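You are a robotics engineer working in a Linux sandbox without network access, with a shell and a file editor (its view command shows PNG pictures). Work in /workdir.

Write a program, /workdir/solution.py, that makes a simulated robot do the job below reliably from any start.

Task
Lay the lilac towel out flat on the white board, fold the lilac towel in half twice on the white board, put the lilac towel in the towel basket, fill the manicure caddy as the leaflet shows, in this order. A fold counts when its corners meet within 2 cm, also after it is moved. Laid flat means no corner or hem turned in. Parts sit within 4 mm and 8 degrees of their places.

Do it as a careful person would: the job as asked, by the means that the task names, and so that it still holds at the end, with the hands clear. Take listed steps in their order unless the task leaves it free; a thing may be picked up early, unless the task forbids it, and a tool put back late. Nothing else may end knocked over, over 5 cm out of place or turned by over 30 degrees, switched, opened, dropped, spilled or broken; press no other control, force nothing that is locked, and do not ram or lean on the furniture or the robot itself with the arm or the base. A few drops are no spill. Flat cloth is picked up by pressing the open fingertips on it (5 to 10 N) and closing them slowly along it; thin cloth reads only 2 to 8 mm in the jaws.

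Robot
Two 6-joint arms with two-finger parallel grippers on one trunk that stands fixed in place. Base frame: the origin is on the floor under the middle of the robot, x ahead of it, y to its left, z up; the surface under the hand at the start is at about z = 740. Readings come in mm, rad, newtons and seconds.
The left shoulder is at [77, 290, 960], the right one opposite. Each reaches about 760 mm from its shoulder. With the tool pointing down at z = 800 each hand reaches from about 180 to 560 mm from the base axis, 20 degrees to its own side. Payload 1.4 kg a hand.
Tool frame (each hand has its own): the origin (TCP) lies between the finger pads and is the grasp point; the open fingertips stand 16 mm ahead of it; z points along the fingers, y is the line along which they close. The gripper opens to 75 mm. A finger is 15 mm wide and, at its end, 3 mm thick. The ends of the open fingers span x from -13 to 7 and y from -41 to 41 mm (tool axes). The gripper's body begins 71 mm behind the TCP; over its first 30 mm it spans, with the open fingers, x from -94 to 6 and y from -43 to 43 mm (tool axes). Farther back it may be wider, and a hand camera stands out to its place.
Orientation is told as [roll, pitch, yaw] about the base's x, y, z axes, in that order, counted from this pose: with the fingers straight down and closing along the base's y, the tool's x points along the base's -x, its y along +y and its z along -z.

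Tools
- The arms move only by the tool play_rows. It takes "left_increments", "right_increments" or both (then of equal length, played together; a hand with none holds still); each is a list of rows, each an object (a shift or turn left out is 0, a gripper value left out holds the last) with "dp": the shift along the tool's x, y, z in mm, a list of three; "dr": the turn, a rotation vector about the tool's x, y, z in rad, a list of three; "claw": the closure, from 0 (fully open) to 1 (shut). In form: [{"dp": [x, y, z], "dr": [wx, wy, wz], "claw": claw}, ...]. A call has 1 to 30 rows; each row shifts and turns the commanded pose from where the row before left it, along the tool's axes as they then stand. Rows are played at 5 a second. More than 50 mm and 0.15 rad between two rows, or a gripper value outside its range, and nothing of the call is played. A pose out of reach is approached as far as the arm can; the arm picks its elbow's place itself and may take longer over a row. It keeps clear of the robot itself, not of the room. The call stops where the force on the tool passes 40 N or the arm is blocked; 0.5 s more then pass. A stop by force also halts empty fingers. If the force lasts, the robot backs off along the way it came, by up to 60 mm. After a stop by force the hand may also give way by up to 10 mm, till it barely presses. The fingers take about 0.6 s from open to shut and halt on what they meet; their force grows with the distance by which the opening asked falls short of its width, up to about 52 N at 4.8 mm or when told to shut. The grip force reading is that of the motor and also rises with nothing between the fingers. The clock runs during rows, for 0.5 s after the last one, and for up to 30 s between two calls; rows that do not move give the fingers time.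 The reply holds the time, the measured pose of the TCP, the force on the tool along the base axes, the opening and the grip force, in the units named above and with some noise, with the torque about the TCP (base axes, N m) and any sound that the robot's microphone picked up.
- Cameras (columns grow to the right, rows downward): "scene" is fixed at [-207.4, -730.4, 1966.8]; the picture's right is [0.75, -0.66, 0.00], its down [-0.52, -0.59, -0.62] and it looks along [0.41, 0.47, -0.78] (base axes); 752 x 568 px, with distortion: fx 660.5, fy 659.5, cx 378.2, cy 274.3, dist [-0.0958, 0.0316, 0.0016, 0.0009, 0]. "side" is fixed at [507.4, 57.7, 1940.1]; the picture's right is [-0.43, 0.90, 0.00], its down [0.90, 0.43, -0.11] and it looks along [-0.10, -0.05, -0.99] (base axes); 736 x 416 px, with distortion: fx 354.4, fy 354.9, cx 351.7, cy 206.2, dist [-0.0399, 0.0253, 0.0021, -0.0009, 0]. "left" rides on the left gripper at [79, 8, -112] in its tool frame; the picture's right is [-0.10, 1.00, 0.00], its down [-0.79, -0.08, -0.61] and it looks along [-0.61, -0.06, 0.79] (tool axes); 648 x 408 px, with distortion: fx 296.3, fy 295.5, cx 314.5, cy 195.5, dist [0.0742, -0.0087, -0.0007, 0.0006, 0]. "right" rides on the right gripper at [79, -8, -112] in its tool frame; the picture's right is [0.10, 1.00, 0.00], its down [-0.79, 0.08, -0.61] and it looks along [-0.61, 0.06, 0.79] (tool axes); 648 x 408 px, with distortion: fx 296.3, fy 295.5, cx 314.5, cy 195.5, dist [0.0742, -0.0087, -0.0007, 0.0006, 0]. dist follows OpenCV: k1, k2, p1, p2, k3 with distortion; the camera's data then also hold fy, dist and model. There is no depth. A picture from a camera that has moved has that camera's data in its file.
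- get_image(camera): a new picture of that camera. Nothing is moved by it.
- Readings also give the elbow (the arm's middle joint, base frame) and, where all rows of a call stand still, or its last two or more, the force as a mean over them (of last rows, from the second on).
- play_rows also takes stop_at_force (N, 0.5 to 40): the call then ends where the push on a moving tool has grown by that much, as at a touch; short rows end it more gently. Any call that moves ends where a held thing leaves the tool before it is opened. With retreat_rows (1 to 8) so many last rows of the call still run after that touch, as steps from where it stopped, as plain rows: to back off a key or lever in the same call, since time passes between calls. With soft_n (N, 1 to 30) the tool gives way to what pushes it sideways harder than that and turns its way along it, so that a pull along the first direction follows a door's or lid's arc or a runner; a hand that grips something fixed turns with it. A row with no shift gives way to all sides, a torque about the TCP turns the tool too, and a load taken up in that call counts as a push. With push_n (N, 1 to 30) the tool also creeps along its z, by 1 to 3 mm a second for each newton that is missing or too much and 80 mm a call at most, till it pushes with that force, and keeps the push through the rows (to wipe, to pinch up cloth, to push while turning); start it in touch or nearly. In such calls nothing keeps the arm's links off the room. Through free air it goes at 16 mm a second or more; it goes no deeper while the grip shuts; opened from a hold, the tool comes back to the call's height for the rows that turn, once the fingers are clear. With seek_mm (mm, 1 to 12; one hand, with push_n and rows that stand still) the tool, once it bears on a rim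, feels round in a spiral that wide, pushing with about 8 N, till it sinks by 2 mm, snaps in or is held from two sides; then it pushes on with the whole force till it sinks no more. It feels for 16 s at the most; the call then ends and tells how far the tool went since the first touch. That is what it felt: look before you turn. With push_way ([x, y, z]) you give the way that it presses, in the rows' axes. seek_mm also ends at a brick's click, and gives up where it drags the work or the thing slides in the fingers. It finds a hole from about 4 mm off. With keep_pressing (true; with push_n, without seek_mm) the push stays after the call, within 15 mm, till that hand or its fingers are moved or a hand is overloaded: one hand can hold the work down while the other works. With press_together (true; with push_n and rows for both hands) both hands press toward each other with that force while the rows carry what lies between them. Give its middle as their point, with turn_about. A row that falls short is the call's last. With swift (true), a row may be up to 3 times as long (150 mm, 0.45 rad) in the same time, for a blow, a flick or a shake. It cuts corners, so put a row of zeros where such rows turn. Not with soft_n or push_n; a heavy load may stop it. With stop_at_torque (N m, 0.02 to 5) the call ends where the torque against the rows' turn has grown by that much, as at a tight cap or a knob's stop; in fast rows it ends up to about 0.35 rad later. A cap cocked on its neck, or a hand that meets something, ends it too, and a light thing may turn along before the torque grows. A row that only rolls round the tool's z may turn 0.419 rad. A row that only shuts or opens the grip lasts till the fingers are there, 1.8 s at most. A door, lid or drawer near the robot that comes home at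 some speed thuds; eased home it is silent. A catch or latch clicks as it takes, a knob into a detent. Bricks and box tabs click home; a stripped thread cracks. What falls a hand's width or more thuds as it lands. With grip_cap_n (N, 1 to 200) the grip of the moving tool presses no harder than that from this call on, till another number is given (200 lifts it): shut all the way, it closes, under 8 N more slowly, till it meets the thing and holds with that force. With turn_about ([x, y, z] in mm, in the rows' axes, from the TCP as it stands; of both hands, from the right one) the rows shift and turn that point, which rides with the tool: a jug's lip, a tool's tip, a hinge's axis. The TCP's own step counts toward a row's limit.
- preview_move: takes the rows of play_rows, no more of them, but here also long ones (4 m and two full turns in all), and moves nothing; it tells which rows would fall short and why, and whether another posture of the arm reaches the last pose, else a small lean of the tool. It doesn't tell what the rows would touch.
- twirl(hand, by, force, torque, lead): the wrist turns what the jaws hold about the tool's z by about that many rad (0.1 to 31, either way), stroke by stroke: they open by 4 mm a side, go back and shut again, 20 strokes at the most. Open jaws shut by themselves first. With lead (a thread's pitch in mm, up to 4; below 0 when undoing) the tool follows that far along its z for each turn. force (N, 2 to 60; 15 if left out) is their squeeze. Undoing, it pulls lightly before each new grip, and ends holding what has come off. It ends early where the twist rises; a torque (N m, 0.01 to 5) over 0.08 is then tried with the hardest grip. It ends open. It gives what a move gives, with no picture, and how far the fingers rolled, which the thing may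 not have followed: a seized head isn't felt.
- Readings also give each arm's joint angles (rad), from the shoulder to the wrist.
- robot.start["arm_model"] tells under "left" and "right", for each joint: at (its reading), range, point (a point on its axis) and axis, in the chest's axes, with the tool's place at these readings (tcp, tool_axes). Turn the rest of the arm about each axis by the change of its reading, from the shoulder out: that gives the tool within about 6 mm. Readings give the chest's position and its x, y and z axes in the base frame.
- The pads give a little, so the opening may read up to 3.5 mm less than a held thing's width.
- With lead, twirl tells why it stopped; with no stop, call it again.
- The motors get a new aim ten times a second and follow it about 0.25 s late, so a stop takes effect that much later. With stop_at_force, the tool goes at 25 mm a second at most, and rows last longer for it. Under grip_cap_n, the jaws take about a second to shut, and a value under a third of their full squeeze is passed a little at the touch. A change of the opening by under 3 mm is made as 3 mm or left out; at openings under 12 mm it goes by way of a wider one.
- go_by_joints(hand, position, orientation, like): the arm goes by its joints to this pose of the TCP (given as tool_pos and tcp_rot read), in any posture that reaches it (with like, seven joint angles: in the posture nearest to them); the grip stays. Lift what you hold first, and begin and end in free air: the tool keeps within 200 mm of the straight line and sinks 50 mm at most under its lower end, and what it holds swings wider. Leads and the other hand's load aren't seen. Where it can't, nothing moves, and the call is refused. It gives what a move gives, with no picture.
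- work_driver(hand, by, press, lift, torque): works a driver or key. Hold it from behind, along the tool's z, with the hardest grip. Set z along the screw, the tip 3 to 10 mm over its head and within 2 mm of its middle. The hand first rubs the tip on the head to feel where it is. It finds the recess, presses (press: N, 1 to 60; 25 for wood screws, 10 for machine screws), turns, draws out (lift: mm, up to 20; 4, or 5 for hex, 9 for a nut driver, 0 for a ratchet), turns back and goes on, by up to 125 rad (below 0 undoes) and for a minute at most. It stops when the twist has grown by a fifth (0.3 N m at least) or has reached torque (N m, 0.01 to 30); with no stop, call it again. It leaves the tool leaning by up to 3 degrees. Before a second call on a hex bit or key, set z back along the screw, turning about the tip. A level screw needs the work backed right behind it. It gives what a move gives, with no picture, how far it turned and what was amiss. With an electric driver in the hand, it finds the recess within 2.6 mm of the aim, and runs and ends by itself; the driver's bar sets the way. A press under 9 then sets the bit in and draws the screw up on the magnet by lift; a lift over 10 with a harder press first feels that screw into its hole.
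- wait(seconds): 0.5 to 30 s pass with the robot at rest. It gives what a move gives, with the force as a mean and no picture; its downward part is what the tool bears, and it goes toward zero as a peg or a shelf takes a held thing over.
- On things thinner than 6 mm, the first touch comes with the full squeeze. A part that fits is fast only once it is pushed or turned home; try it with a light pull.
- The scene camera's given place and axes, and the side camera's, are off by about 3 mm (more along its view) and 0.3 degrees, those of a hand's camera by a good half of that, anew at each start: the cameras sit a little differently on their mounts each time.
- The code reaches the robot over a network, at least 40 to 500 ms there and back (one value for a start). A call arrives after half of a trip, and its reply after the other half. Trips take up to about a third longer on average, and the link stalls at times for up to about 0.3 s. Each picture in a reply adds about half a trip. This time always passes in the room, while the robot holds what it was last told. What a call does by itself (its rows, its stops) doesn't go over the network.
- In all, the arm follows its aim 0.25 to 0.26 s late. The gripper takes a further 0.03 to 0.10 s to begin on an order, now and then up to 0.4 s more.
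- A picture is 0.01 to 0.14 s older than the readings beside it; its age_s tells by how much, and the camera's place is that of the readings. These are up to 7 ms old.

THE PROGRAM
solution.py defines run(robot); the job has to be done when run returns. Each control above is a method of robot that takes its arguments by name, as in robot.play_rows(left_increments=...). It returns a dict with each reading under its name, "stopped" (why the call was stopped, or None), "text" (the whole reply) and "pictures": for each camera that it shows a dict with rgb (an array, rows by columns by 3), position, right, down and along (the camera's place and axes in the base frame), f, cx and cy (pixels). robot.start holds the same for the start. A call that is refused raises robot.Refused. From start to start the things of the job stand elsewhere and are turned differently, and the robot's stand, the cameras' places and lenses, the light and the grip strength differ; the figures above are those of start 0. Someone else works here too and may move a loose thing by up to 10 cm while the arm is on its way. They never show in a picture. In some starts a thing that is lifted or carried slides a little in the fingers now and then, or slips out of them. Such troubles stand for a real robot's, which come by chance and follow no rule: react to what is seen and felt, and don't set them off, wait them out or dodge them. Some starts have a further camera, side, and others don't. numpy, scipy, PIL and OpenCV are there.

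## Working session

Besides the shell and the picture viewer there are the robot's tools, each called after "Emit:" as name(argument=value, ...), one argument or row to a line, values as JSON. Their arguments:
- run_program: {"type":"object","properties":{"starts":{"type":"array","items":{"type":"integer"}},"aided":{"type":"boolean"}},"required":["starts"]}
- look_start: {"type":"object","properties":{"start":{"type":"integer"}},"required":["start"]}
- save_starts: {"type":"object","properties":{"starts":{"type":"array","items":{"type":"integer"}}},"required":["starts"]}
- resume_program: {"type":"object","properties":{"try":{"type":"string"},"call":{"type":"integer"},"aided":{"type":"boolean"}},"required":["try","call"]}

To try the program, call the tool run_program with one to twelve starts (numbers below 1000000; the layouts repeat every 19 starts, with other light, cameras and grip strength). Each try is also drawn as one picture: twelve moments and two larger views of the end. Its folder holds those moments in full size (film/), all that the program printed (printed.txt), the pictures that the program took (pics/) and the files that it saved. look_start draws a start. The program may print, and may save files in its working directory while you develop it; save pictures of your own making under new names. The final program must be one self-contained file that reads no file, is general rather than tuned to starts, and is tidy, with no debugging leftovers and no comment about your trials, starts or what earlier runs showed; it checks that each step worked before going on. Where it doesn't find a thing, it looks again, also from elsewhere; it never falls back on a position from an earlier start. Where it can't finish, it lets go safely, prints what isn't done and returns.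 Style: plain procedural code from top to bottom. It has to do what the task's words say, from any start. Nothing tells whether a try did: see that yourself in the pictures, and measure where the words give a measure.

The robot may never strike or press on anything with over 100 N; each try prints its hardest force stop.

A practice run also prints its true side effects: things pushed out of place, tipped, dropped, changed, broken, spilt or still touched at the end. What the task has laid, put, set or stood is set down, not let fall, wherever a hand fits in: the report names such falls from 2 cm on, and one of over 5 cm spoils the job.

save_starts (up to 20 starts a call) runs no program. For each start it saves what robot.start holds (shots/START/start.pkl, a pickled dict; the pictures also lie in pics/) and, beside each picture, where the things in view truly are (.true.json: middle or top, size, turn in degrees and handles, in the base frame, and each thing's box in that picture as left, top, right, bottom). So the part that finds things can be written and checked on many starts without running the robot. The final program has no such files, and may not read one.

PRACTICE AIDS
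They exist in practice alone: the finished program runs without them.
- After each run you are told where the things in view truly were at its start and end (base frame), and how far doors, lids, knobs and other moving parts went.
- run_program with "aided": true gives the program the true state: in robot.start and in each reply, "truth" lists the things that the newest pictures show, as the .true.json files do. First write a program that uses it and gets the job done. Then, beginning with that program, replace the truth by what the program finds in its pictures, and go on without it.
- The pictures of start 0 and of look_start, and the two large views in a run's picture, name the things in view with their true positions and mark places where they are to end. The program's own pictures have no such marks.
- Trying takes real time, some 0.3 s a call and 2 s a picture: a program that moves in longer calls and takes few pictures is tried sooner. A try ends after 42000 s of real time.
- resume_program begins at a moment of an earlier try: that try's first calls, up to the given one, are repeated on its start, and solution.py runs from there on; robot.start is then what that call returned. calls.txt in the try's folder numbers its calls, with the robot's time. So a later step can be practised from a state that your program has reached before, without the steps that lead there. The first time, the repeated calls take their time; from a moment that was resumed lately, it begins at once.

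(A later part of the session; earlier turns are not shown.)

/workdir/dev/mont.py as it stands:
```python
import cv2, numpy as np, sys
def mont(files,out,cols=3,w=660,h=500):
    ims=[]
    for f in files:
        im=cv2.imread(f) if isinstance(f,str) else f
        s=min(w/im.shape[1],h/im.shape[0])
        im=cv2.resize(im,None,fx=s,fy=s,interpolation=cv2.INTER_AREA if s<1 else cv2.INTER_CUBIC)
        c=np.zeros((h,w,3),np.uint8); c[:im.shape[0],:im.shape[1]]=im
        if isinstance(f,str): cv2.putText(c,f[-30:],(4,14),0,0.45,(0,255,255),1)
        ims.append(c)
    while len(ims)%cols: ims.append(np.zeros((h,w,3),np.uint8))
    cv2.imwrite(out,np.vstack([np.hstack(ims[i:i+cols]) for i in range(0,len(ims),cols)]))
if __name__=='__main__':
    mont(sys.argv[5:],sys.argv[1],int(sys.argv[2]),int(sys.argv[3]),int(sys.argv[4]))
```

```bash
cd /workdir; cat dev/rig.py dev/e2.py dev/load.py dev/mk.sh
```

```text
# ======== experiment rig (development only)
import os, pickle, time, copy, traceback
np.set_printoptions(precision=1, suppress=True, linewidth=200)
START = int(os.getcwd().split('_start')[-1].split('_')[0]) if '_start' in os.getcwd() else 0


class Logged:
    def __init__(self, robot):
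        self.robot, self.start, self.Refused, self.log, self.st, self.truth, self.tag = robot, robot.start, robot.Refused, [], None, robot.start.get('truth'), ''
        self.known = {}
        self.t0 = time.time()
        self.note(robot.start)

    def note(self, r):
        for t in r.get('truth') or []:
            if 'centre' in t: self.known[t['name']] = t

    def __getattr__(self, name):
        def call(**kw):
            r = getattr(self.robot, name)(**kw)
            self.note(r)
            keep = {k: v for k, v in r.items() if k not in ('pictures', 'truth')}
            keep['pictures'] = {c: {k: v for k, v in p.items() if k != 'rgb'} for c, p in (r.get('pictures') or {}).items()}
            self.log.append(dict(n=len(self.log) + 1, call=name, kw=kw, tag=self.tag, r=keep, real=time.time() - self.t0, truth=dict(self.known),
                                 aim=dict(self.st.aim) if self.st else None, belief=self.st.belief.copy() if self.st else None,
                                 doubt=self.st.doubt.astype(np.float32) if self.st and name == 'get_image' else None,
                                 seen_at=dict(self.st.seen_at) if self.st else None))
            if r.get('stopped') or 'out of reach' in r.get('text', ''):
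                say("   !! call", len(self.log), self.tag, r.get('stopped'), [l for l in r['text'].split(chr(10)) if 'reach' in l])
            return r
        return call

    def save(self):
        pickle.dump(self.log, open('log.pkl', 'wb'))


def mine(st, p):
    """A true place in my frame (by the board)."""
    b = st.robot.known['white board']
    p = np.asarray(p, float)
    return placed(pose_of(st, 'board'), at_height(local_to(np.array([*b['centre'][:2], np.radians(b['yaw'] + 90)]), p), p[..., 2]))


def own_corners(st):
    return mine(st, st.robot.known['lilac towel']['own_corners'])


def tell(st, tag, hands=()):
    st.robot.tag = tag
    t = st.robot.known.get('lilac towel', {})
    s = '%s #%d t=%.0f real=%.0f open=%s' % (tag, len(st.robot.log), st.reply['t'], time.time() - st.robot.t0, t.get('lies_open'))
    for h in hands:
        p, R = pose_now(st, h)
        s += ' | %s %s w=%.1f F=%s' % (h[0], p, st.reply[h + '_grip_width'], st.reply[h + '_force'])
        if t:
            c = (own_corners(st) - p) @ R
            k = norm(c).argmin()
            s += ' corner%d in tool %s' % (k, c[k])
    say(s)


def experiment(robot, body):
    pickle.dump({k: ({c: {**p, 'rgb': np.zeros(p['rgb'].shape, np.uint8)} for c, p in v.items() if c in HANDS} if k == 'pictures' else v) for k, v in robot.start.items()}, open('start.pkl', 'wb'))
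    robot = Logged(robot)
    st = robot.st = start_state(robot)
    try:
        body(st)
    except Exception:
        traceback.print_exc(file=__import__('sys').stdout)
    finally:
        robot.save()


def say(*a):
    with open('res.txt', 'a') as f: print(*a, file=f)
print_ = print

def board_points(st):
    return placed(pose_of(st,'board'),level_grid((-200,-240),(201,241),80,745).reshape(-1,3))
def survey(st, hands):
    views=[]
    for h in hands:
        swing_to(st,{h:viewpoint(st,h,board_points(st),round_the_board(st))},round_the_board(st),{h:0.0})
        views.append(look_at_board(st,h))
        park(st,[h])
    return views
def level_pose(st,h,spot,closing,width,spins=(0.0,),like=None):
    spin,side,pitch=[g.ravel() for g in np.meshgrid(np.array(spins),[-1,1],np.arange(-6,22)*0.05)]
    axes=tool_axes(bearing(closing)+spin+side*np.pi/2,pitch)
    cost=np.abs(pitch-0.35)+1.5*np.abs(spin)
    if like is not None: cost=cost+3*(axes[:,:,1]@like[:,1]<0)
    return least_costly(st,h,at_height(spot,BOARD_Z),axes,cost,round_the_board(st),width,0.07)
def pinch(st,poses,widths,force=7.0,rows=8,pics=False):
    things=round_the_board(st)
    above={h:leaning(st,h,p+R@FINGERTIP+75*UP,R,things,widths[h]) for h,(p,R) in poses.items()}
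    swing_to(st,above,things,widths)
    for h in poses: look_at_board(st,h)
    near={h:(p+14*UP,R) for h,(p,R) in poses.items()}
    go(st,{h:[near[h]] for h in poses},18); e0={h:pose_now(st,h)[0]-near[h][0] for h in poses}
    settle(st,near,2.5,2); say('  near',e0,{h:pose_now(st,h)[0]-near[h][0] for h in poses})
    go(st,{h:[(p+3*UP,R)] for h,(p,R) in poses.items()},8)
    shift_aims(st,{h:pressing(h,joints_to_read(st,h,p+2*UP,R),-(force[h] if isinstance(force,dict) else force)*UP) for h,(p,R) in poses.items()},rows=3)
    say('  pressed',{h:(pose_now(st,h)[0]-poses[h][0],st.reply[h+'_force'][2]) for h in poses})
    if pics:
        for h in poses: look(st,h)
    set_jaws(st,{h:0.0 for h in poses},rows)
def release(st,hands,back,width=35.0):
    things=round_the_board(st)
    set_jaws(st,{h:width for h in hands},2)
    way={}
    for h in hands:
        p,R=pose_now(st,h); way[h]=[(p+22*UP+np.r_[back[h],0]*14,R),leaning(st,h,tip_now(st,h)+90*UP+np.r_[back[h],0]*20,R,things)]
    go(st,way,25)
def one_hand(st):
    h='right'; B=pose_of(st,'board'); things=round_the_board(st)
    for attempt in range(3):
        c=own_corners(st)[1]; d=heading(np.radians(22)+B[2])
        pinch(st,{h:level_pose(st,h,c[:2]+18*d,heading(bearing(d)+np.pi/2),60)[1]},{h:60.0})
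        p,R=pose_now(st,h); ok=go(st,{h:[(p+30*UP,R),(p+100*UP,R)]},25); tell(st,'lift1',[h])
        if ok and st.reply[h+'_grip_width']>0.8: break
    a,b=placed(B,[-100,-150,0]),placed(B,[70,160,0])
    way=[leaning(st,h,at_height(a+(b-a)*s,z),R,things) for s,z in ((0,1155),(0.1,1075),(0.5,915),(0.85,790),(1,757))]
    go(st,{h:way[:1]},40); go(st,{h:way[1:]},30); tell(st,'laid1',[h])
    release(st,[h],{h:unit((b-a)[:2])*0}); park(st,[h])
def two_hands(st,pair,away):
    B=pose_of(st,'board'); things=round_the_board(st); C=own_corners(st)
    i,j=sorted(pair,key=lambda n:-C[n][1]); tips={'left':C[i],'right':C[j]}
    centre=mine(st,st.robot.known['lilac towel']['centre']); poses={}; inward={}
    for h in HANDS:
        e=unit((tips[OTHER[h]]-tips[h])[:2]); n=np.array([-e[1],e[0]]); n*=np.sign(n@(centre-tips[h])[:2])
        d=unit(e+n) if tips[h][2]<750.5 else unit((centre-tips[h])[:2]); inward[h]=d
        best=(np.inf,None)
        for phi,depth in ((90,18),(68,19),(112,19),(45,24),(135,24),(0,20)):
            e2=heading(bearing(d)+np.radians(phi)); spot=tips[h][:2]+depth*d+(e2*np.sign(e2@d)*5 if phi in(45,135) else 0)
            c,P=level_pose(st,h,spot,e2,60); c+=abs(phi-90)/150
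            if c<best[0]: best=(c,P,phi)
        poses[h]=best[1]; say('  pinch',h,best[2],best[0])
    pinch(st,poses,{h:60.0 for h in HANDS})
    now={h:pose_now(st,h) for h in HANDS}; span=tip_now(st,'left')-tip_now(st,'right'); half=norm(span)/2
    ok=go(st,{h:[(p+25*UP,R),leaning(st,h,tip_now(st,h)+100*UP,R,things)] for h,(p,R) in now.items()},25); tell(st,'lift2',HANDS)
    if not ok or min(st.reply[h+'_grip_width'] for h in HANDS)<0.8:
        go(st,{h:[(p+15*UP,R)] for h,(p,R) in now.items()},25); release(st,HANDS,{h:np.zeros(2) for h in HANDS}); park(st,HANDS); return False
    spin=turn(2,wrap(B[2]+np.pi/2-bearing(span))); axes={h:spin@now[h][1] for h in HANDS}
    xc=np.clip((450-B[0])*0.35,-25,25); sg=-1 if away else 1
    def at(x,z,half): return {h:leaning(st,h,placed(B,[xc+sg*x,SIDE[h]*half,z]),axes[h],things) for h in HANDS}
    def path(*pts): 
        ps=[at(*p) for p in pts]; return {h:[p[h] for p in ps] for h in HANDS}
    go(st,path((60,1075,half-10)),35); tell(st,'hang',HANDS)
    for k in range(6):
        want=at(60,1075,half+8*k); go(st,{h:[want[h]] for h in HANDS},10)
        say('  stretch',round(2*(half+8*k)),round(norm(tip_now(st,'left')-tip_now(st,'right')),1),st.reply['left_force'],st.reply['right_force'],[st.reply[h+'_grip_width'] for h in HANDS])
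        if 2*(half+8*k)-norm(tip_now(st,'left')-tip_now(st,'right'))>14: break
    half=norm(tip_now(st,'left')-tip_now(st,'right'))/2+1; say(own_corners(st).round().tolist()); look(st,'scene')
    go(st,path((150,1050,half)),30)
    go(st,path((135,1005,half),(30,915,half),(-75,810,half),(-115,768,half)),25)
    end={h:level_pose(st,h,placed(B,[xc-sg*130,SIDE[h]*half,0]),axes[h][:,1],35,np.arange(-10,11)*0.1,axes[h])[1] for h in HANDS}
    go(st,{h:[(end[h][0]+6*UP,end[h][1])] for h in HANDS},12); tell(st,'laid2',HANDS)
    release(st,HANDS,{h:-sg*heading(B[2]) for h in HANDS}); park(st,HANDS); return True
def flat(st):
    C=own_corners(st); s=norm(C-np.roll(C,1,0))
    return st.robot.known['lilac towel']['lies_open']>0.93 and s.min()>265 and np.sort(s)[2]>345
def flat_test(st,rng,far):
    B=pose_of(st,'board'); things=round_the_board(st); C=own_corners(st); L=local_to(B,C); poses={}; widths={}; force={}; info={}; inward={}
    for h in HANDS:
        n=np.argmax(L@[1 if far else -1,SIDE[h]]); e1,e2=unit((C[(n+1)%4]-C[n])[:2]),unit((C[n-1]-C[n])[:2]); d=unit(e1+e2)
        for _ in range(40):
            phi=rng.choice([0,22,45,45,68,90,90,112,135,135,158]); D=rng.choice([14,22,30]); w=rng.choice([48.,60.,74.]); m=rng.choice([9,9,9,-6]); F=rng.choice([4.,7.,10.])
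            e=heading(bearing(d)+np.radians(phi)); e*=np.sign(e@d+1e-6); s=np.arange(-80,80,0.5)
            pts=D*d+s[:,None]*e; on=s[(pts@e1>0)&(pts@e2>0)]
            mid=min(on[0]-m+w/2,(on[0]+on[-1])/2)
            c,P=level_pose(st,h,C[n][:2]+D*d+mid*e,e,w)
            if c<0.9: break
        else: continue
        poses[h]=P; widths[h]=w; force[h]=F; inward[h]=d
        info[h]=dict(n=int(n),far=far,phi=int(phi),D=int(D),w=float(w),m=int(m),F=float(F),chord=float(on[-1]-on[0]),pitch=round(float(np.arcsin(-P[1][2,0])),2),facing=round(float(-P[1][:2,0]@d),2),z0=float(C[n][2]),c0=C[n])
    if not poses: return
    pinch(st,poses,widths,force,pics=True); now={h:pose_now(st,h) for h in poses}
    ok=go(st,{h:[(p+25*UP+np.r_[inward[h],0]*3,R),leaning(st,h,tip_now(st,h)+75*UP+np.r_[inward[h],0]*25,R,things)] for h,(p,R) in now.items()},20)
    for h in poses:
        p,R=pose_now(st,h); c=(own_corners(st)[info[h]['n']]-p)@R; info[h].update(stop=st.reply['stopped'] is not None and h in st.reply['stopped'],grip=st.reply[h+'_grip_width'],held=c.round().tolist(),pic=len(st.robot.log)); look(st,h)
    goal={}
    for h,(p,R) in now.items():
        goal[h]=(at_height(info[h]['c0'][:2]+8*inward[h],BOARD_Z+5)-R@FINGERTIP,R)
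    go(st,{h:[(p+22*UP+np.r_[inward[h],0]*5,R),(p,R)] for h,(p,R) in goal.items()},15)
    release(st,list(poses),{h:-inward[h] for h in poses})
    for h in poses:
        c=own_corners(st)[info[h]['n']]-info[h].pop('c0'); info[h].update(back=[round(float(c[:2]@inward[h])),round(float(norm(c[:2]))),round(float(c[2]))],open=st.robot.known['lilac towel']['lies_open']); say('TEST',h,info[h])
def body(st):
    robot=st.robot; rng=np.random.default_rng(START)
    views=[make_view(st,n,p) for n,p in robot.start['pictures'].items()]
    if not find_board(st,views):
        b=robot.known['white board']; set_pose(st,'board',[*b['centre'][:2],np.radians(b['yaw']+90)],10)
    for v in views:
        if v.name in HANDS: register(st,v,'board',board_edges,(28,12,5,3),40)
    park(st,HANDS); survey(st,HANDS); tell(st,'surveyed')
    one_hand(st); survey(st,HANDS); tell(st,'state'); say(own_corners(st).round().tolist()); robot.save()
    for k in range(3):
        C=own_corners(st); pair=(0,1)
        if k and norm(C[2]-C[3])>340 and (norm(C[0]-C[1])<340 or C[2][0]+C[3][0]<C[0][0]+C[1][0]): pair=(2,3)
        two_hands(st,pair,away=START%2 if k==0 else C[list(pair),0].mean()>C[:,0].mean())
        survey(st,HANDS); tell(st,'state'); say(own_corners(st).round().tolist()); robot.save()
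        if flat(st): break
    else: return
    for k in range(6):
        flat_test(st,rng,k%2); robot.save()
        if st.robot.known['lilac towel']['lies_open']<0.85: break
    park(st,HANDS); survey(st,['right'])
def run(robot): experiment(robot,body)
# rebuild views from a try's log
import sys,pickle,glob,json,os; sys.path.insert(0,'/workdir/dev')
from core import *
from mont import mont
np.set_printoptions(precision=1,suppress=True,linewidth=200)
class Try:
    def __init__(s,d):
        s.d=d; s.L=pickle.load(open(d+'/log.pkl','rb')); k=int(d.rstrip('/').split('_start')[-1]); s.k=k
        pics={c:s.picture('%s/pics/000_%s.png'%(d,c)) for c in ('left','right','scene','side') if os.path.exists('%s/pics/000_%s.png'%(d,c))}
        if os.path.exists(d+'/start.pkl'): start=pickle.load(open(d+'/start.pkl','rb'))
        else: start=pickle.load(open(f'/workdir/shots/{k}/start.pkl','rb'))
        s.start=start; s.st=start_state(SimpleNamespace(start=start))
        files=sorted(glob.glob(d+'/pics/*.png'),key=lambda f:int(os.path.basename(f).split('_')[0])); files=[f for f in files if not os.path.basename(f).startswith('000')]
        s.shots=[i for i,l in enumerate(s.L) if l['call']=='get_image']
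        s.file=dict(zip(s.shots,files))
    def picture(s,f):
        p=json.load(open(f[:-4]+'.json')); p['rgb']=cv2.imread(f)[:,:,::-1].copy(); return p
    def view(s,i):
        """view of log entry i, with the calibration as it was after that picture"""
        l=s.L[i]; st=s.st; nxt=s.L[min(i+1,len(s.L)-1)]
        st.reply=[e['r'] for e in s.L[:i] if 't' in e['r']][-1] if any('t' in e['r'] for e in s.L[:i]) else s.start
        st.belief=nxt['belief'].copy(); st.seen_at=dict(nxt['seen_at']); st.doubt=l['doubt'].astype(float); st.aim=dict(l['aim'])
        c=l['kw']['camera']; p=dict(l['r']['pictures'][c]); p['rgb']=cv2.imread(s.file[i])[:,:,::-1].copy()
        v=make_view(st,c,p)
        if i==len(s.L)-1 and c in HANDS: v=register(st,v,'board',board_edges,(28,12,5,3),40) or v
        return v
    def mine(s,i,p):
        b=s.L[i]['truth']['white board']; p=np.asarray(p,float)
        return placed(pose_of(s.st,'board'),at_height(local_to(np.array([*b['centre'][:2],np.radians(b['yaw']+90)]),p),p[...,2]))
    def corners(s,i): return s.mine(i,s.L[i]['truth']['lilac towel']['own_corners'])
def ortho(v,B,z=748,step=1.0,half=(240,280)):
    g=level_grid(B[:2]-half,B[:2]+half,step,z); px=project(v,g)
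    im=sample(v.rgb,px)[...,::-1]*(0.5+0.5*in_sight(v,px))[...,None]
    return np.ascontiguousarray(im[::-1,::-1]).astype(np.uint8), (lambda p: np.stack([g[-1,-1,1]-np.asarray(p)[...,1],g[-1,-1,0]-np.asarray(p)[...,0]],-1)/step)
#!/bin/bash
# mk.sh experiment.py : solution.py = src + rig + experiment
cd /workdir; cat dev/rig.py "$@" > /tmp/extra.py; python3 dev/build.py /tmp/extra.py; python3 -m py_compile solution.py
```

```bash
cd /workdir; grep -h TEST runs/006_start*/res.txt | sed "s/'//g; s/np.float64//g" | cut -c1-260; echo; grep -h -B1 -A0 stretch runs/006_start14/res.txt | cut -c1-200; grep -h near runs/006_start1[24]/res.txt | sed "s/array//g; s/'//g" | cut -c1-200
```

```text
TEST left {n: 1, far: 0, phi: 90, D: 14, w: 74.0, m: -6, F: 4.0, chord: 27.0, pitch: 0.0, facing: 1.0, z0: 752.0, stop: False, grip: 4.0, held: [5.0, 2.0, 10.0], pic: 115, back: [-6, 20, -3], open: 0.98}
TEST right {n: 0, far: 0, phi: 45, D: 14, w: 48.0, m: 9, F: 7.0, chord: 89.0, pitch: 0.35, facing: 0.66, z0: 762.0, stop: False, grip: 4.0, held: [-1.0, 0.0, -1.0], pic: 116, back: [-5, 9, -2], open: 0.98}
TEST left {n: 2, far: 1, phi: 90, D: 14, w: 74.0, m: 9, F: 7.0, chord: 28.0, pitch: 0.5, facing: -0.88, z0: 748.0, stop: False, grip: 2.6, held: [-9.0, -1.0, 18.0], pic: 131, back: [2, 15, 6], open: 0.93}
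TEST right {n: 3, far: 1, phi: 22, D: 14, w: 74.0, m: 9, F: 10.0, chord: 90.0, pitch: 0.35, facing: 0.35, z0: 749.0, stop: False, grip: 7.3, held: [7.0, -3.0, 11.0], pic: 132, back: [-5, 5, -1], open: 0.93}
TEST left {n: 1, far: 0, phi: 135, D: 14, w: 60.0, m: 9, F: 7.0, chord: 89.5, pitch: 0.35, facing: 0.66, z0: 748.0, stop: False, grip: 5.6, held: [14.0, 1.0, 14.0], pic: 148, back: [-6, 8, 3], open: 0.99}
TEST right {n: 0, far: 0, phi: 158, D: 14, w: 48.0, m: 9, F: 4.0, chord: 90.0, pitch: 0.5, facing: -0.33, z0: 756.0, stop: False, grip: 2.3, held: [1.0, 0.0, 4.0], pic: 149, back: [-9, 35, -5], open: 0.99}
TEST left {n: 2, far: 1, phi: 112, D: 30, w: 74.0, m: -6, F: 7.0, chord: 77.0, pitch: 0.35, facing: -0.87, z0: 754.0, stop: False, grip: 6.3, held: [-23.0, -4.0, 18.0], pic: 167, back: [-13, 20, 1], open: 0.96}
TEST right {n: 3, far: 1, phi: 158, D: 30, w: 74.0, m: 9, F: 4.0, chord: 102.5, pitch: 0.35, facing: -0.35, z0: 748.0, stop: False, grip: 4.6, held: [-6.0, -3.0, 20.0], pic: 168, back: [17, 24, 0], open: 0.96}
TEST left {n: 1, far: 0, phi: 135, D: 30, w: 48.0, m: 9, F: 4.0, chord: 100.0, pitch: 0.35, facing: 0.66, z0: 750.0, stop: False, grip: 5.0, held: [17.0, 13.0, 8.0], pic: 182, back: [-11, 22, 1], open: 0.95}
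TEST right {n: 0, far: 0, phi: 135, D: 30, w: 60.0, m: -6, F: 4.0, chord: 102.0, pitch: 0.35, facing: -0.66, z0: 751.0, stop: False, grip: 5.3, held: [-16.0, -1.0, 19.0], pic: 183, back: [-24, 41, 2], open: 0.95}
TEST left {n: 2, far: 1, phi: 68, D: 30, w: 74.0, m: 9, F: 4.0, chord: 82.5, pitch: 0.45, facing: -0.83, z0: 753.0, stop: False, grip: 4.3, held: [-25.0, 3.0, 17.0], pic: 197, back: [-13, 14, 11], open: 0.93}
TEST right {n: 3, far: 1, phi: 158, D: 22, w: 48.0, m: 9, F: 7.0, chord: 96.0, pitch: 0.2, facing: -0.37, z0: 748.0, stop: False, grip: 5.3, held: [-3.0, -3.0, 17.0], pic: 198, back: [0, 39, 0], open: 0.93}
TEST left {n: 1, far: 0, phi: 135, D: 30, w: 74.0, m: -6, F: 4.0, chord: 99.5, pitch: 0.35, facing: 0.66, z0: 748.0, stop: False, grip: 0.0, held: [73.0, 64.0, 94.0], pic: 117, back: [-6, 6, 0], open: 0.98}
TEST right {n: 0, far: 0, phi: 135, D: 30, w: 48.0, m: 9, F: 4.0, chord: 100.5, pitch: 0.35, facing: 0.66, z0: 764.0, stop: False, grip: 3.4, held: [25.0, 4.0, 13.0], pic: 118, back: [-21, 22, -16], open: 0.98}
TEST left {n: 2, far: 1, phi: 135, D: 30, w: 60.0, m: 9, F: 10.0, chord: 101.0, pitch: 0.35, facing: -0.66, z0: 748.0, stop: False, grip: 3.8, held: [-17.0, -3.0, 20.0], pic: 134, back: [-21, 33, 0], open: 1.0}
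TEST right {n: 3, far: 1, phi: 0, D: 30, w: 74.0, m: 9, F: 10.0, chord: 109.0, pitch: 0.35, facing: 0.0, z0: 752.0, stop: False, grip: 5.3, held: [2.0, -3.0, 7.0], pic: 135, back: [-22, 33, 6], open: 1.0}
TEST left {n: 1, far: 0, phi: 135, D: 14, w: 60.0, m: -6, F: 10.0, chord: 89.0, pitch: 0.35, facing: 0.66, z0: 748.0, stop: False, grip: 7.4, held: [9.0, 8.0, 28.0], pic: 149, back: [-10, 22, 1], open: 0.99}
TEST right {n: 0, far: 0, phi: 0, D: 22, w: 60.0, m: 9, F: 10.0, chord: 101.0, pitch: 0.35, facing: 0.0, z0: 748.0, stop: False, grip: 3.5, held: [5.0, 0.0, 15.0], pic: 150, back: [-2, 13, 0], open: 0.99}
TEST left {n: 2, far: 1, phi: 112, D: 22, w: 74.0, m: 9, F: 10.0, chord: 62.0, pitch: 0.45, facing: -0.83, z0: 748.0, stop: False, grip: 6.6, held: [-10.0, -2.0, 13.0], pic: 166, back: [-15, 35, -2], open: 0.96}
TEST right {n: 3, far: 1, phi: 22, D: 30, w: 74.0, m: 9, F: 7.0, chord: 102.0, pitch: 0.35, facing: 0.35, z0: 758.0, stop: False, grip: 6.2, held: [16.0, -2.0, 11.0], pic: 167, back: [6, 7, -10], open: 0.96}
TEST left {n: 1, far: 0, phi: 45, D: 14, w: 48.0, m: -6, F: 7.0, chord: 89.0, pitch: 0.0, facing: 0.71, z0: 749.0, stop: False, grip: 5.8, held: [10.0, -6.0, 28.0], pic: 183, back: [-19, 36, 1], open: 0.98}
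TEST right {n: 0, far: 0, phi: 158, D: 22, w: 60.0, m: 9, F: 10.0, chord: 96.5, pitch: 0.35, facing: -0.35, z0: 748.0, stop: False, grip: 5.4, held: [-6.0, 1.0, 15.0], pic: 184, back: [-16, 20, 0], open: 0.98}
TEST left {n: 2, far: 1, phi: 45, D: 30, w: 60.0, m: 9, F: 10.0, chord: 101.5, pitch: 0.4, facing: -0.65, z0: 748.0, stop: False, grip: 7.0, held: [-18.0, 2.0, 12.0], pic: 199, back: [-19, 26, 0], open: 0.94}
TEST right {n: 3, far: 1, phi: 90, D: 30, w: 74.0, m: 9, F: 4.0, chord: 53.0, pitch: 0.35, facing: -0.94, z0: 748.0, stop: False, grip: 5.1, held: [-23.0, -12.0, 56.0], pic: 200, back: [11, 12, 0], open: 0.94}
TEST left {n: 1, far: 0, phi: 22, D: 30, w: 60.0, m: 9, F: 4.0, chord: 102.0, pitch: 0.35, facing: -0.35, z0: 748.0, stop: False, grip: 3.8, held: [1.0, -2.0, 15.0], pic: 64, back: [-18, 30, -4], open: 0.97}
TEST right {n: 0, far: 0, phi: 112, D: 22, w: 74.0, m: 9, F: 7.0, chord: 55.5, pitch: 0.35, facing: 0.87, z0: 756.0, stop: False, grip: 4.4, held: [23.0, 5.0, -3.0], pic: 65, back: [-26, 37, -7], open: 0.97}
TEST left {n: 2, far: 1, phi: 45, D: 22, w: 48.0, m: -6, F: 4.0, chord: 95.5, pitch: 0.35, facing: -0.66, z0: 748.0, stop: False, grip: 3.6, held: [-7.0, 10.0, 41.0], pic: 79, back: [0, 27, 0], open: 1.0}
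TEST right {n: 3, far: 1, phi: 112, D: 30, w: 60.0, m: -6, F: 7.0, chord: 74.0, pitch: 0.35, facing: -0.87, z0: 756.0, stop: False, grip: 3.8, held: [-13.0, -21.0, 37.0], pic: 80, back: [-25, 25, -6], open: 1.0}
TEST left {n: 1, far: 0, phi: 135, D: 30, w: 74.0, m: 9, F: 4.0, chord: 100.5, pitch: 0.35, facing: 0.66, z0: 748.0, stop: False, grip: 6.2, held: [14.0, 3.0, 10.0], pic: 96, back: [-25, 26, -1], open: 0.99}
TEST right {n: 0, far: 0, phi: 112, D: 30, w: 74.0, m: -6, F: 7.0, chord: 75.5, pitch: 0.35, facing: 0.87, z0: 749.0, stop: False, grip: 4.7, held: [-1.0, 3.0, 14.0], pic: 97, back: [-3, 48, -11], open: 0.99}
TEST left {n: 2, far: 1, phi: 135, D: 22, w: 48.0, m: 9, F: 10.0, chord: 94.5, pitch: 0.2, facing: -0.69, z0: 748.0, stop: False, grip: 3.6, held: [-4.0, -2.0, 18.0], pic: 112, back: [-19, 57, 0], open: 0.99}
TEST right {n: 3, far: 1, phi: 112, D: 30, w: 74.0, m: -6, F: 4.0, chord: 83.0, pitch: 0.35, facing: -0.87, z0: 750.0, stop: False, grip: 4.0, held: [-14.0, -10.0, 41.0], pic: 113, back: [-15, 15, 0], open: 0.99}
TEST left {n: 1, far: 0, phi: 90, D: 22, w: 48.0, m: -6, F: 10.0, chord: 45.0, pitch: -0.05, facing: 1.0, z0: 748.0, stop: False, grip: 3.1, held: [25.0, 3.0, 24.0], pic: 129, back: [-10, 10, 0], open: 0.98}
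TEST right {n: 0, far: 0, phi: 90, D: 14, w: 60.0, m: 9, F: 10.0, chord: 28.0, pitch: 0.3, facing: 0.96, z0: 741.0, stop: False, grip: 0.0, held: [59.0, 18.0, 105.0], pic: 130, back: [6, 20, -1], open: 0.98}
TEST left {n: 2, far: 1, phi: 45, D: 22, w: 60.0, m: -6, F: 7.0, chord: 94.5, pitch: 0.4, facing: -0.65, z0: 748.0, stop: False, grip: 3.8, held: [-6.0, 5.0, 43.0], pic: 148, back: [-12, 23, 0], open: 0.96}
TEST right {n: 3, far: 1, phi: 22, D: 14, w: 74.0, m: 9, F: 10.0, chord: 90.0, pitch: 0.35, facing: 0.35, z0: 750.0, stop: False, grip: 4.8, held: [2.0, -2.0, 13.0], pic: 149, back: [-18, 45, 3], open: 0.96}

hang #34 t=75 real=426 open=0.19 | l [ 514.8   52.6 1085.9] w=2.2 F=[0.1, 0.4, -0.5] corner1 in tool [-15.3   0.1  -0.1] | r [ 504.7 -177.8 1083. ] w=2.5 F=[-1.8, 1.2, -1.5] corner0 in tool [12.5  1.9
  stretch 243 244.4 [2.5, -1.8, 1.5] [1.6, -0.1, 1.3] [2.2, 2.5]
  stretch 259 259.5 [-2.7, 2.1, -3.3] [-5.3, -0.3, -3.0] [2.2, 2.5]
  stretch 275 275.4 [1.2, -1.7, -0.1] [2.5, 0.6, 1.5] [2.2, 2.5]
  stretch 291 291.6 [0.8, -1.2, -0.1] [2.6, 0.7, 1.6] [2.2, 2.5]
  stretch 307 306.6 [2.6, -1.3, 1.0] [3.8, 0.5, 0.8] [2.2, 2.5]
  stretch 323 322.1 [-2.7, 1.4, -2.3] [1.9, 0.2, 0.6] [2.2, 2.5]
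  near {right: ([-1.1, -0.9, -0.1])} {right: ([-1.1, -0.9, -0.1])}
  near {left: ([ 0.4, -0.2,  1.2]), right: ([ 0.9, -0.1,  0.7])} {left: ([ 0.4, -0.2,  1.2]), right: ([ 0.9, -0.1,  0.7])}
  near {left: ([-2.7,  1. , -0.6]), right: ([-0.2, -0.9, -1.6])} {left: ([-1.4,  0.5, -0.8]), right: ([-0.3, -0.9, -1.6])}
  near {left: ([-1.4,  0.4, -0.1]), right: ([-1.7, -1.7, -1.6])} {left: ([-1.8,  0.7, -0.2]), right: ([-1.4, -1.7, -1.4])}
  near {left: ([-1.7,  1.7, -0.1]), right: ([-1.8, -0.3, -1.2])} {left: ([-1.7,  1.7, -0.1]), right: ([-1.8, -0.3, -1.2])}
  near {left: ([-2.4, -1.5, -0. ]), right: ([-2.1,  0. ,  0.5])} {left: ([ 1.7, -1.5, -0.9]), right: ([-1.6,  0. ,  0.6])}
  near {left: ([-1. ,  2.1, -1.3]), right: ([-2.3, -0.3, -0.2])} {left: ([ 0.6,  0.1, -0.4]), right: ([-2. , -0.7, -1.6])}
  near {left: ([ 1.4, -1. ,  1.9]), right: ([-0.2, -0.8, -0.4])} {left: ([-1.6, -0.5, -6.2]), right: ([-0.4, -0.9, -0.8])}
  near {left: ([-0.2,  1.2, -1.1]), right: ([-1.1,  0. , -1.6])} {left: ([-0.2,  1.2, -1.1]), right: ([-1.1,  0. , -1.6])}
  near {left: ([-0.6, -1.9,  1.1]), right: ([0.6, 1.6, 0.4])} {left: ([-0.6, -1.9,  1.1]), right: ([0.6, 1.6, 0.4])}
  near {right: ([-0.1,  0.2, -0.4])} {right: ([-0.1,  0.2, -0.4])}
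  near {left: ([1. , 0.8, 1.4]), right: ([ 0.8, -0.9,  0.1])} {left: ([1. , 0.8, 1.4]), right: ([ 0.8, -0.9,  0.1])}
  near {left: ([-0.5,  1.9, -0.8]), right: ([-1.8, -1.1, -1.4])} {left: ([-0.6,  2.1, -0.9]), right: ([ 0.4,  0.1, -0.9])}
  near {left: ([ 0.3, -0.9,  1.5]), right: ([-0.9,  0.5, -1.1])} {left: ([ 0.3, -0.9,  1.5]), right: ([-0.9,  0.5, -1.1])}
  near {left: ([-0.8,  1.4, -1. ]), right: ([-1.6, -1.1, -1.7])} {left: ([-1. ,  1.5, -1.1]), right: ([-1.3, -0.9, -1. ])}
  near {left: ([-1.9, -1. , -1.5]), right: ([-0.7,  0.3, -0.9])} {left: ([-1.6, -0.7, -1. ]), right: ([-1. ,  0.4, -1.3])}
  near {left: ([0.8, 2.8, 7.4]), right: ([-1.1, -1.5, 12.3])} {left: ([-0.5,  0.9,  1.7]), right: ([-1.2, -1.6, 12.2])}
  near {left: ([ 1.7, -3.9,  1.6]), right: ([-0.1, -0.2, -0.6])} {left: ([ 0.7, -2.6,  1.4]), right: ([-0.3, -0.3, -0.8])}
```

```bash
cd /workdir; grep -h '!!' runs/006_start*/res.txt | cut -c1-260 | sort | awk '{$3="";print}' | sort | uniq -c | sort -rn | head -40; cat dev/states.py dev/mont.py dev/fake.py
```

```text
      3 !! call  state stopped in row 2 (left hand): the arm was blocked (arm near the other arm); the commanded pose is now the measured one []
      2 !! call  state stopped in row 2 (left hand): the arm was blocked (arm near the other arm); the commanded pose is now the measured one ['left hand out of reach, approached as far as the arm can: row 1 (row 1: the arm would meet the other arm; short by 12.0
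      2 !! call  state stopped in row 1 (left hand): the arm was blocked (arm near the other arm); the commanded pose is now the measured one []
      2 !! call  state None ['right hand out of reach, approached as far as the arm can: row 1 (row 1: the arm would meet the other arm; short by 4.0 mm and 0.0 rad)']
      2 !! call  state None ['left hand out of reach, approached as far as the arm can: row 2 (row 2: the arm would meet the other arm; short by 4.0 mm and 0.0 rad)']
      2 !! call  state None ["right hand out of reach, approached as far as the arm can: row 1 (row 1: the arm would meet the robot's body; short by 4.0 mm and 0.0 rad)"]
      2 !! call  state None ["left hand out of reach, approached as far as the arm can: row 1 (row 1: the arm would meet the robot's body; short by 10.0 mm and 0.017 rad)"]
      2 !! call  lift2 None ['right hand out of reach, approached as far as the arm can: row 2 (row 2: the arm would meet the other arm; short by 11.0 mm and 0.0 rad)']
      1 !! call  state stopped in row 5 (left hand): the force on the tool passed its limit at 56 N (the readings are from after the stop); the commanded pose is now the measured one []
      1 !! call  state stopped in row 3 (right hand): the arm was blocked (arm near the robot's body); the commanded pose is now the measured one []
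      1 !! call  state stopped in row 1 (right hand): the arm was blocked (arm near the robot's body); the commanded pose is now the measured one []
      1 !! call  state None ['left hand out of reach, approached as far as the arm can: row 2 (row 2: the arm would meet the other arm; short by 5.0 mm and 0.0 rad)']
      1 !! call  state None ['left hand out of reach, approached as far as the arm can: row 2 (row 2: the arm would meet the other arm; short by 12.0 mm and 0.017 rad)']
      1 !! call  state None ['left hand out of reach, approached as far as the arm can: row 2 (row 2: the arm would meet the other arm; short by 10.0 mm and 0.017 rad)']
      1 !! call  state None ['left hand out of reach, approached as far as the arm can: row 13 (row 13: the arm would meet the other arm; short by 9.0 mm and 0.035 rad)', 'right hand out of reach, approached as far as the arm can: row 13 (row 13: the arm would me
      1 !! call  state None ['left hand out of reach, approached as far as the arm can: row 13 (row 13: the arm would meet the other arm; short by 8.0 mm and 0.035 rad)']
      1 !! call  state None ['left hand out of reach, approached as far as the arm can: row 12 (row 12: the arm would meet the other arm; short by 29.0 mm and 0.052 rad)', 'right hand out of reach, approached as far as the arm can: row 12 (row 12: the arm would m
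      1 !! call  state None ['left hand out of reach, approached as far as the arm can: row 12 (row 12: the arm would meet the other arm; short by 25.0 mm and 0.035 rad)', 'right hand out of reach, approached as far as the arm can: row 12 (row 12: the arm would m
      1 !! call  state None ['left hand out of reach, approached as far as the arm can: row 12 (row 12: the arm would meet the other arm; short by 24.0 mm and 0.035 rad)', 'right hand out of reach, approached as far as the arm can: row 12 (row 12: the arm would m
      1 !! call  state None ['left hand out of reach, approached as far as the arm can: row 1 (row 1: the arm would meet the other arm; short by 7.0 mm and 0.0 rad)']
      1 !! call  state None ['left hand out of reach, approached as far as the arm can: row 1 (row 1: the arm would meet the other arm; short by 6.0 mm and 0.0 rad)']
      1 !! call  state None ['left hand out of reach, approached as far as the arm can: row 1 (row 1: the arm would meet the other arm; short by 5.0 mm and 0.0 rad)']
      1 !! call  state None ['left hand out of reach, approached as far as the arm can: row 1 (row 1: the arm would meet the other arm; short by 3.0 mm and 0.0 rad)']
      1 !! call  state None ['left hand out of reach, approached as far as the arm can: row 1 (row 1: the arm would meet the other arm; short by 19.0 mm and 0.017 rad)']
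      1 !! call  state None ['left hand out of reach, approached as far as the arm can: row 1 (row 1: the arm would meet the other arm; short by 12.0 mm and 0.0 rad)']
      1 !! call  state None ['left hand out of reach, approached as far as the arm can: row 1 (row 1: the arm would meet the other arm; short by 11.0 mm and 0.0 rad)']
      1 !! call  state None ["right hand out of reach, approached as far as the arm can: row 9 (row 9: the arm would meet the robot's body; short by 7.0 mm and 0.017 rad)"]
      1 !! call  state None ["right hand out of reach, approached as far as the arm can: row 8 (row 8: the arm would meet the robot's body; short by 8.0 mm and 0.0 rad)"]
      1 !! call  state None ["right hand out of reach, approached as far as the arm can: row 7 (row 7: the arm would meet the robot's body; short by 7.0 mm and 0.017 rad)"]
      1 !! call  state None ["right hand out of reach, approached as far as the arm can: row 5 (row 5: the arm would meet the robot's body; short by 6.0 mm and 0.0 rad)"]
      1 !! call  state None ["right hand out of reach, approached as far as the arm can: row 2 (row 2: the arm would meet the robot's body; short by 6.0 mm and 0.0 rad)"]
      1 !! call  state None ["right hand out of reach, approached as far as the arm can: row 1 (row 1: the arm would meet the robot's body; short by 8.0 mm and 0.035 rad)"]
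      1 !! call  state None ["right hand out of reach, approached as far as the arm can: row 1 (row 1: the arm would meet the robot's body; short by 12.0 mm and 0.035 rad)"]
      1 !! call  state None ["left hand out of reach, approached as far as the arm can: row 8 (row 8: the arm would meet the robot's body; short by 12.0 mm and 0.017 rad)"]
      1 !! call  state None ["left hand out of reach, approached as far as the arm can: row 6 (row 6: the arm would meet the robot's body; short by 6.0 mm and 0.0 rad)"]
      1 !! call  state None ["left hand out of reach, approached as far as the arm can: row 2 (row 2: the arm would meet the robot's body; short by 9.0 mm and 0.035 rad)"]
      1 !! call  state None ["left hand out of reach, approached as far as the arm can: row 2 (row 2: the arm would meet the robot's body; short by 8.0 mm and 0.017 rad)"]
      1 !! call  state None ["left hand out of reach, approached as far as the arm can: row 10 (row 10: the arm would meet the robot's body; short by 9.0 mm and 0.0 rad)"]
      1 !! call  state None ["left hand out of reach, approached as far as the arm can: row 10 (row 10: the arm would meet the robot's body; short by 12.0 mm and 0.0 rad)"]
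      1 !! call  state None ["left hand out of reach, approached as far as the arm can: row 1 (row 1: the arm would meet the robot's body; short by 6.0 mm and 0.0 rad)"]
from load import *
run=sys.argv[1]; ims=[]; n=int(sys.argv[2]) if len(sys.argv)>2 else 4
for d in sorted(glob.glob(f'/workdir/runs/{run}_start*'),key=lambda d:int(d.split('start')[-1])):
    T=Try(d); row=[]
    for i in T.shots:
        l=T.L[i]
        if l['kw']['camera']=='right' and [e['r'] for e in T.L[:i] if 't' in e['r']][-1]['right_grip_width']<0.5 and l['r']['pictures']['right']['position'][2]>1030 and l['tag']!='':
            v=T.view(i); im,to=ortho(v,pose_of(T.st,'board'),step=2.0)
            for m,p in enumerate(T.corners(i)): u=tuple(np.int32(to(p))); cv2.circle(im,u,2,(0,200,0),1); cv2.putText(im,str(m),u,0,0.4,(0,120,0),1)
            cv2.putText(im,'%d #%d'%(T.k,i+1),(3,14),0,0.5,(0,0,200),1); row.append(im)
    ims+=(row+[np.zeros((10,10,3),np.uint8)]*n)[:n]
mont(ims,'/workdir/v/m1.png',2*n,240,206)
import cv2, numpy as np, sys
def mont(files,out,cols=3,w=660,h=500):
    ims=[]
    for f in files:
        im=cv2.imread(f) if isinstance(f,str) else f
        s=min(w/im.shape[1],h/im.shape[0])
        im=cv2.resize(im,None,fx=s,fy=s,interpolation=cv2.INTER_AREA if s<1 else cv2.INTER_CUBIC)
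        c=np.zeros((h,w,3),np.uint8); c[:im.shape[0],:im.shape[1]]=im
        if isinstance(f,str): cv2.putText(c,f[-30:],(4,14),0,0.45,(0,255,255),1)
        ims.append(c)
    while len(ims)%cols: ims.append(np.zeros((h,w,3),np.uint8))
    cv2.imwrite(out,np.vstack([np.hstack(ims[i:i+cols]) for i in range(0,len(ims),cols)]))
if __name__=='__main__':
    mont(sys.argv[5:],sys.argv[1],int(sys.argv[2]),int(sys.argv[3]),int(sys.argv[4]))
# kinematic stand-in robot to catch coding errors: python3 dev/fake.py START
import sys,pickle,os,json,importlib.util,numpy as np
sys.path.insert(0,'/workdir/dev')
k=int(sys.argv[1]); os.makedirs(f'/tmp/fake_start{k}',exist_ok=True); os.chdir(f'/tmp/fake_start{k}')
spec=importlib.util.spec_from_file_location('sol','/workdir/solution.py'); S=importlib.util.module_from_spec(spec); spec.loader.exec_module(S)
class Fake:
    class Refused(Exception): pass
    def __init__(s):
        s.start=pickle.load(open(f'/workdir/shots/{k}/start.pkl','rb')); T={}
        for c in ('side','scene','left','right'):
            for t in json.load(open(f'/workdir/shots/{k}/pics/000_{c}.true.json'))['things']:
                if 'centre' in t: T[t['name']]=t
        if os.environ.get('FLAT'):
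            b=T['white board']['centre']; T['lilac towel'].update(lies_open=1.0,centre=[b[0],b[1],748],own_corners=[[b[0]+x,b[1]+y,748] for x,y in ((-140,180),(-140,-180),(140,-180),(140,180))])
        s.start['truth']=list(T.values()); s.r={a:b for a,b in s.start.items() if a!='pictures'}; s.r['stopped']=None; s.r['text']=''
        s.pose={h:S.read_pose(s.start,h) for h in S.HANDS}; s.seat={}
        for h in S.HANDS:
            v=S.raw_view(h,s.start['pictures'][h]); p,R=s.pose[h]; s.seat[h]=(R.T@(v.place-p),R.T@v.axes)
    def play_rows(s,left_increments=None,right_increments=None,**kw):
        s.r=dict(s.r)
        for h,rows in (('left',left_increments),('right',right_increments)):
            if not rows: continue
            assert len(rows)<=30
            p,R=s.pose[h]
            for row in rows:
                assert S.norm(row.get('dp',[0,0,0]))<=50 and S.norm(row.get('dr',[0,0,0]))<=0.15,row
                p=p+R@row.get('dp',[0,0,0]); R=R@S.rot_of(row.get('dr',[0,0,0]))
                if 'claw' in row: s.r[h+'_grip_width']=max(2,75*(1-row['claw']))
            s.pose[h]=(p,R); s.r[h+'_tool_pos']=p.tolist(); s.r[h+'_tcp_rot']=S.Rotation.from_matrix(R@S.tool_axes(0,0).T).as_euler('xyz').tolist(); n=len(rows)
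        s.r['t']+=n*0.2+0.7
        return s.r
    def go_by_joints(s,**k): return s.r
    def wait(s,seconds): return s.r
    def get_image(s,camera):
        P=dict(s.start['pictures'][camera])
        if camera in S.HANDS:
            p,R=s.pose[camera]; A=R@s.seat[camera][1]; P.update(position=p+R@s.seat[camera][0],right=A[:,0],down=A[:,1],along=A[:,2],rgb=P['rgb']*0)
        return dict(pictures={camera:P},stopped=None,text='')
S.run(Fake())
```

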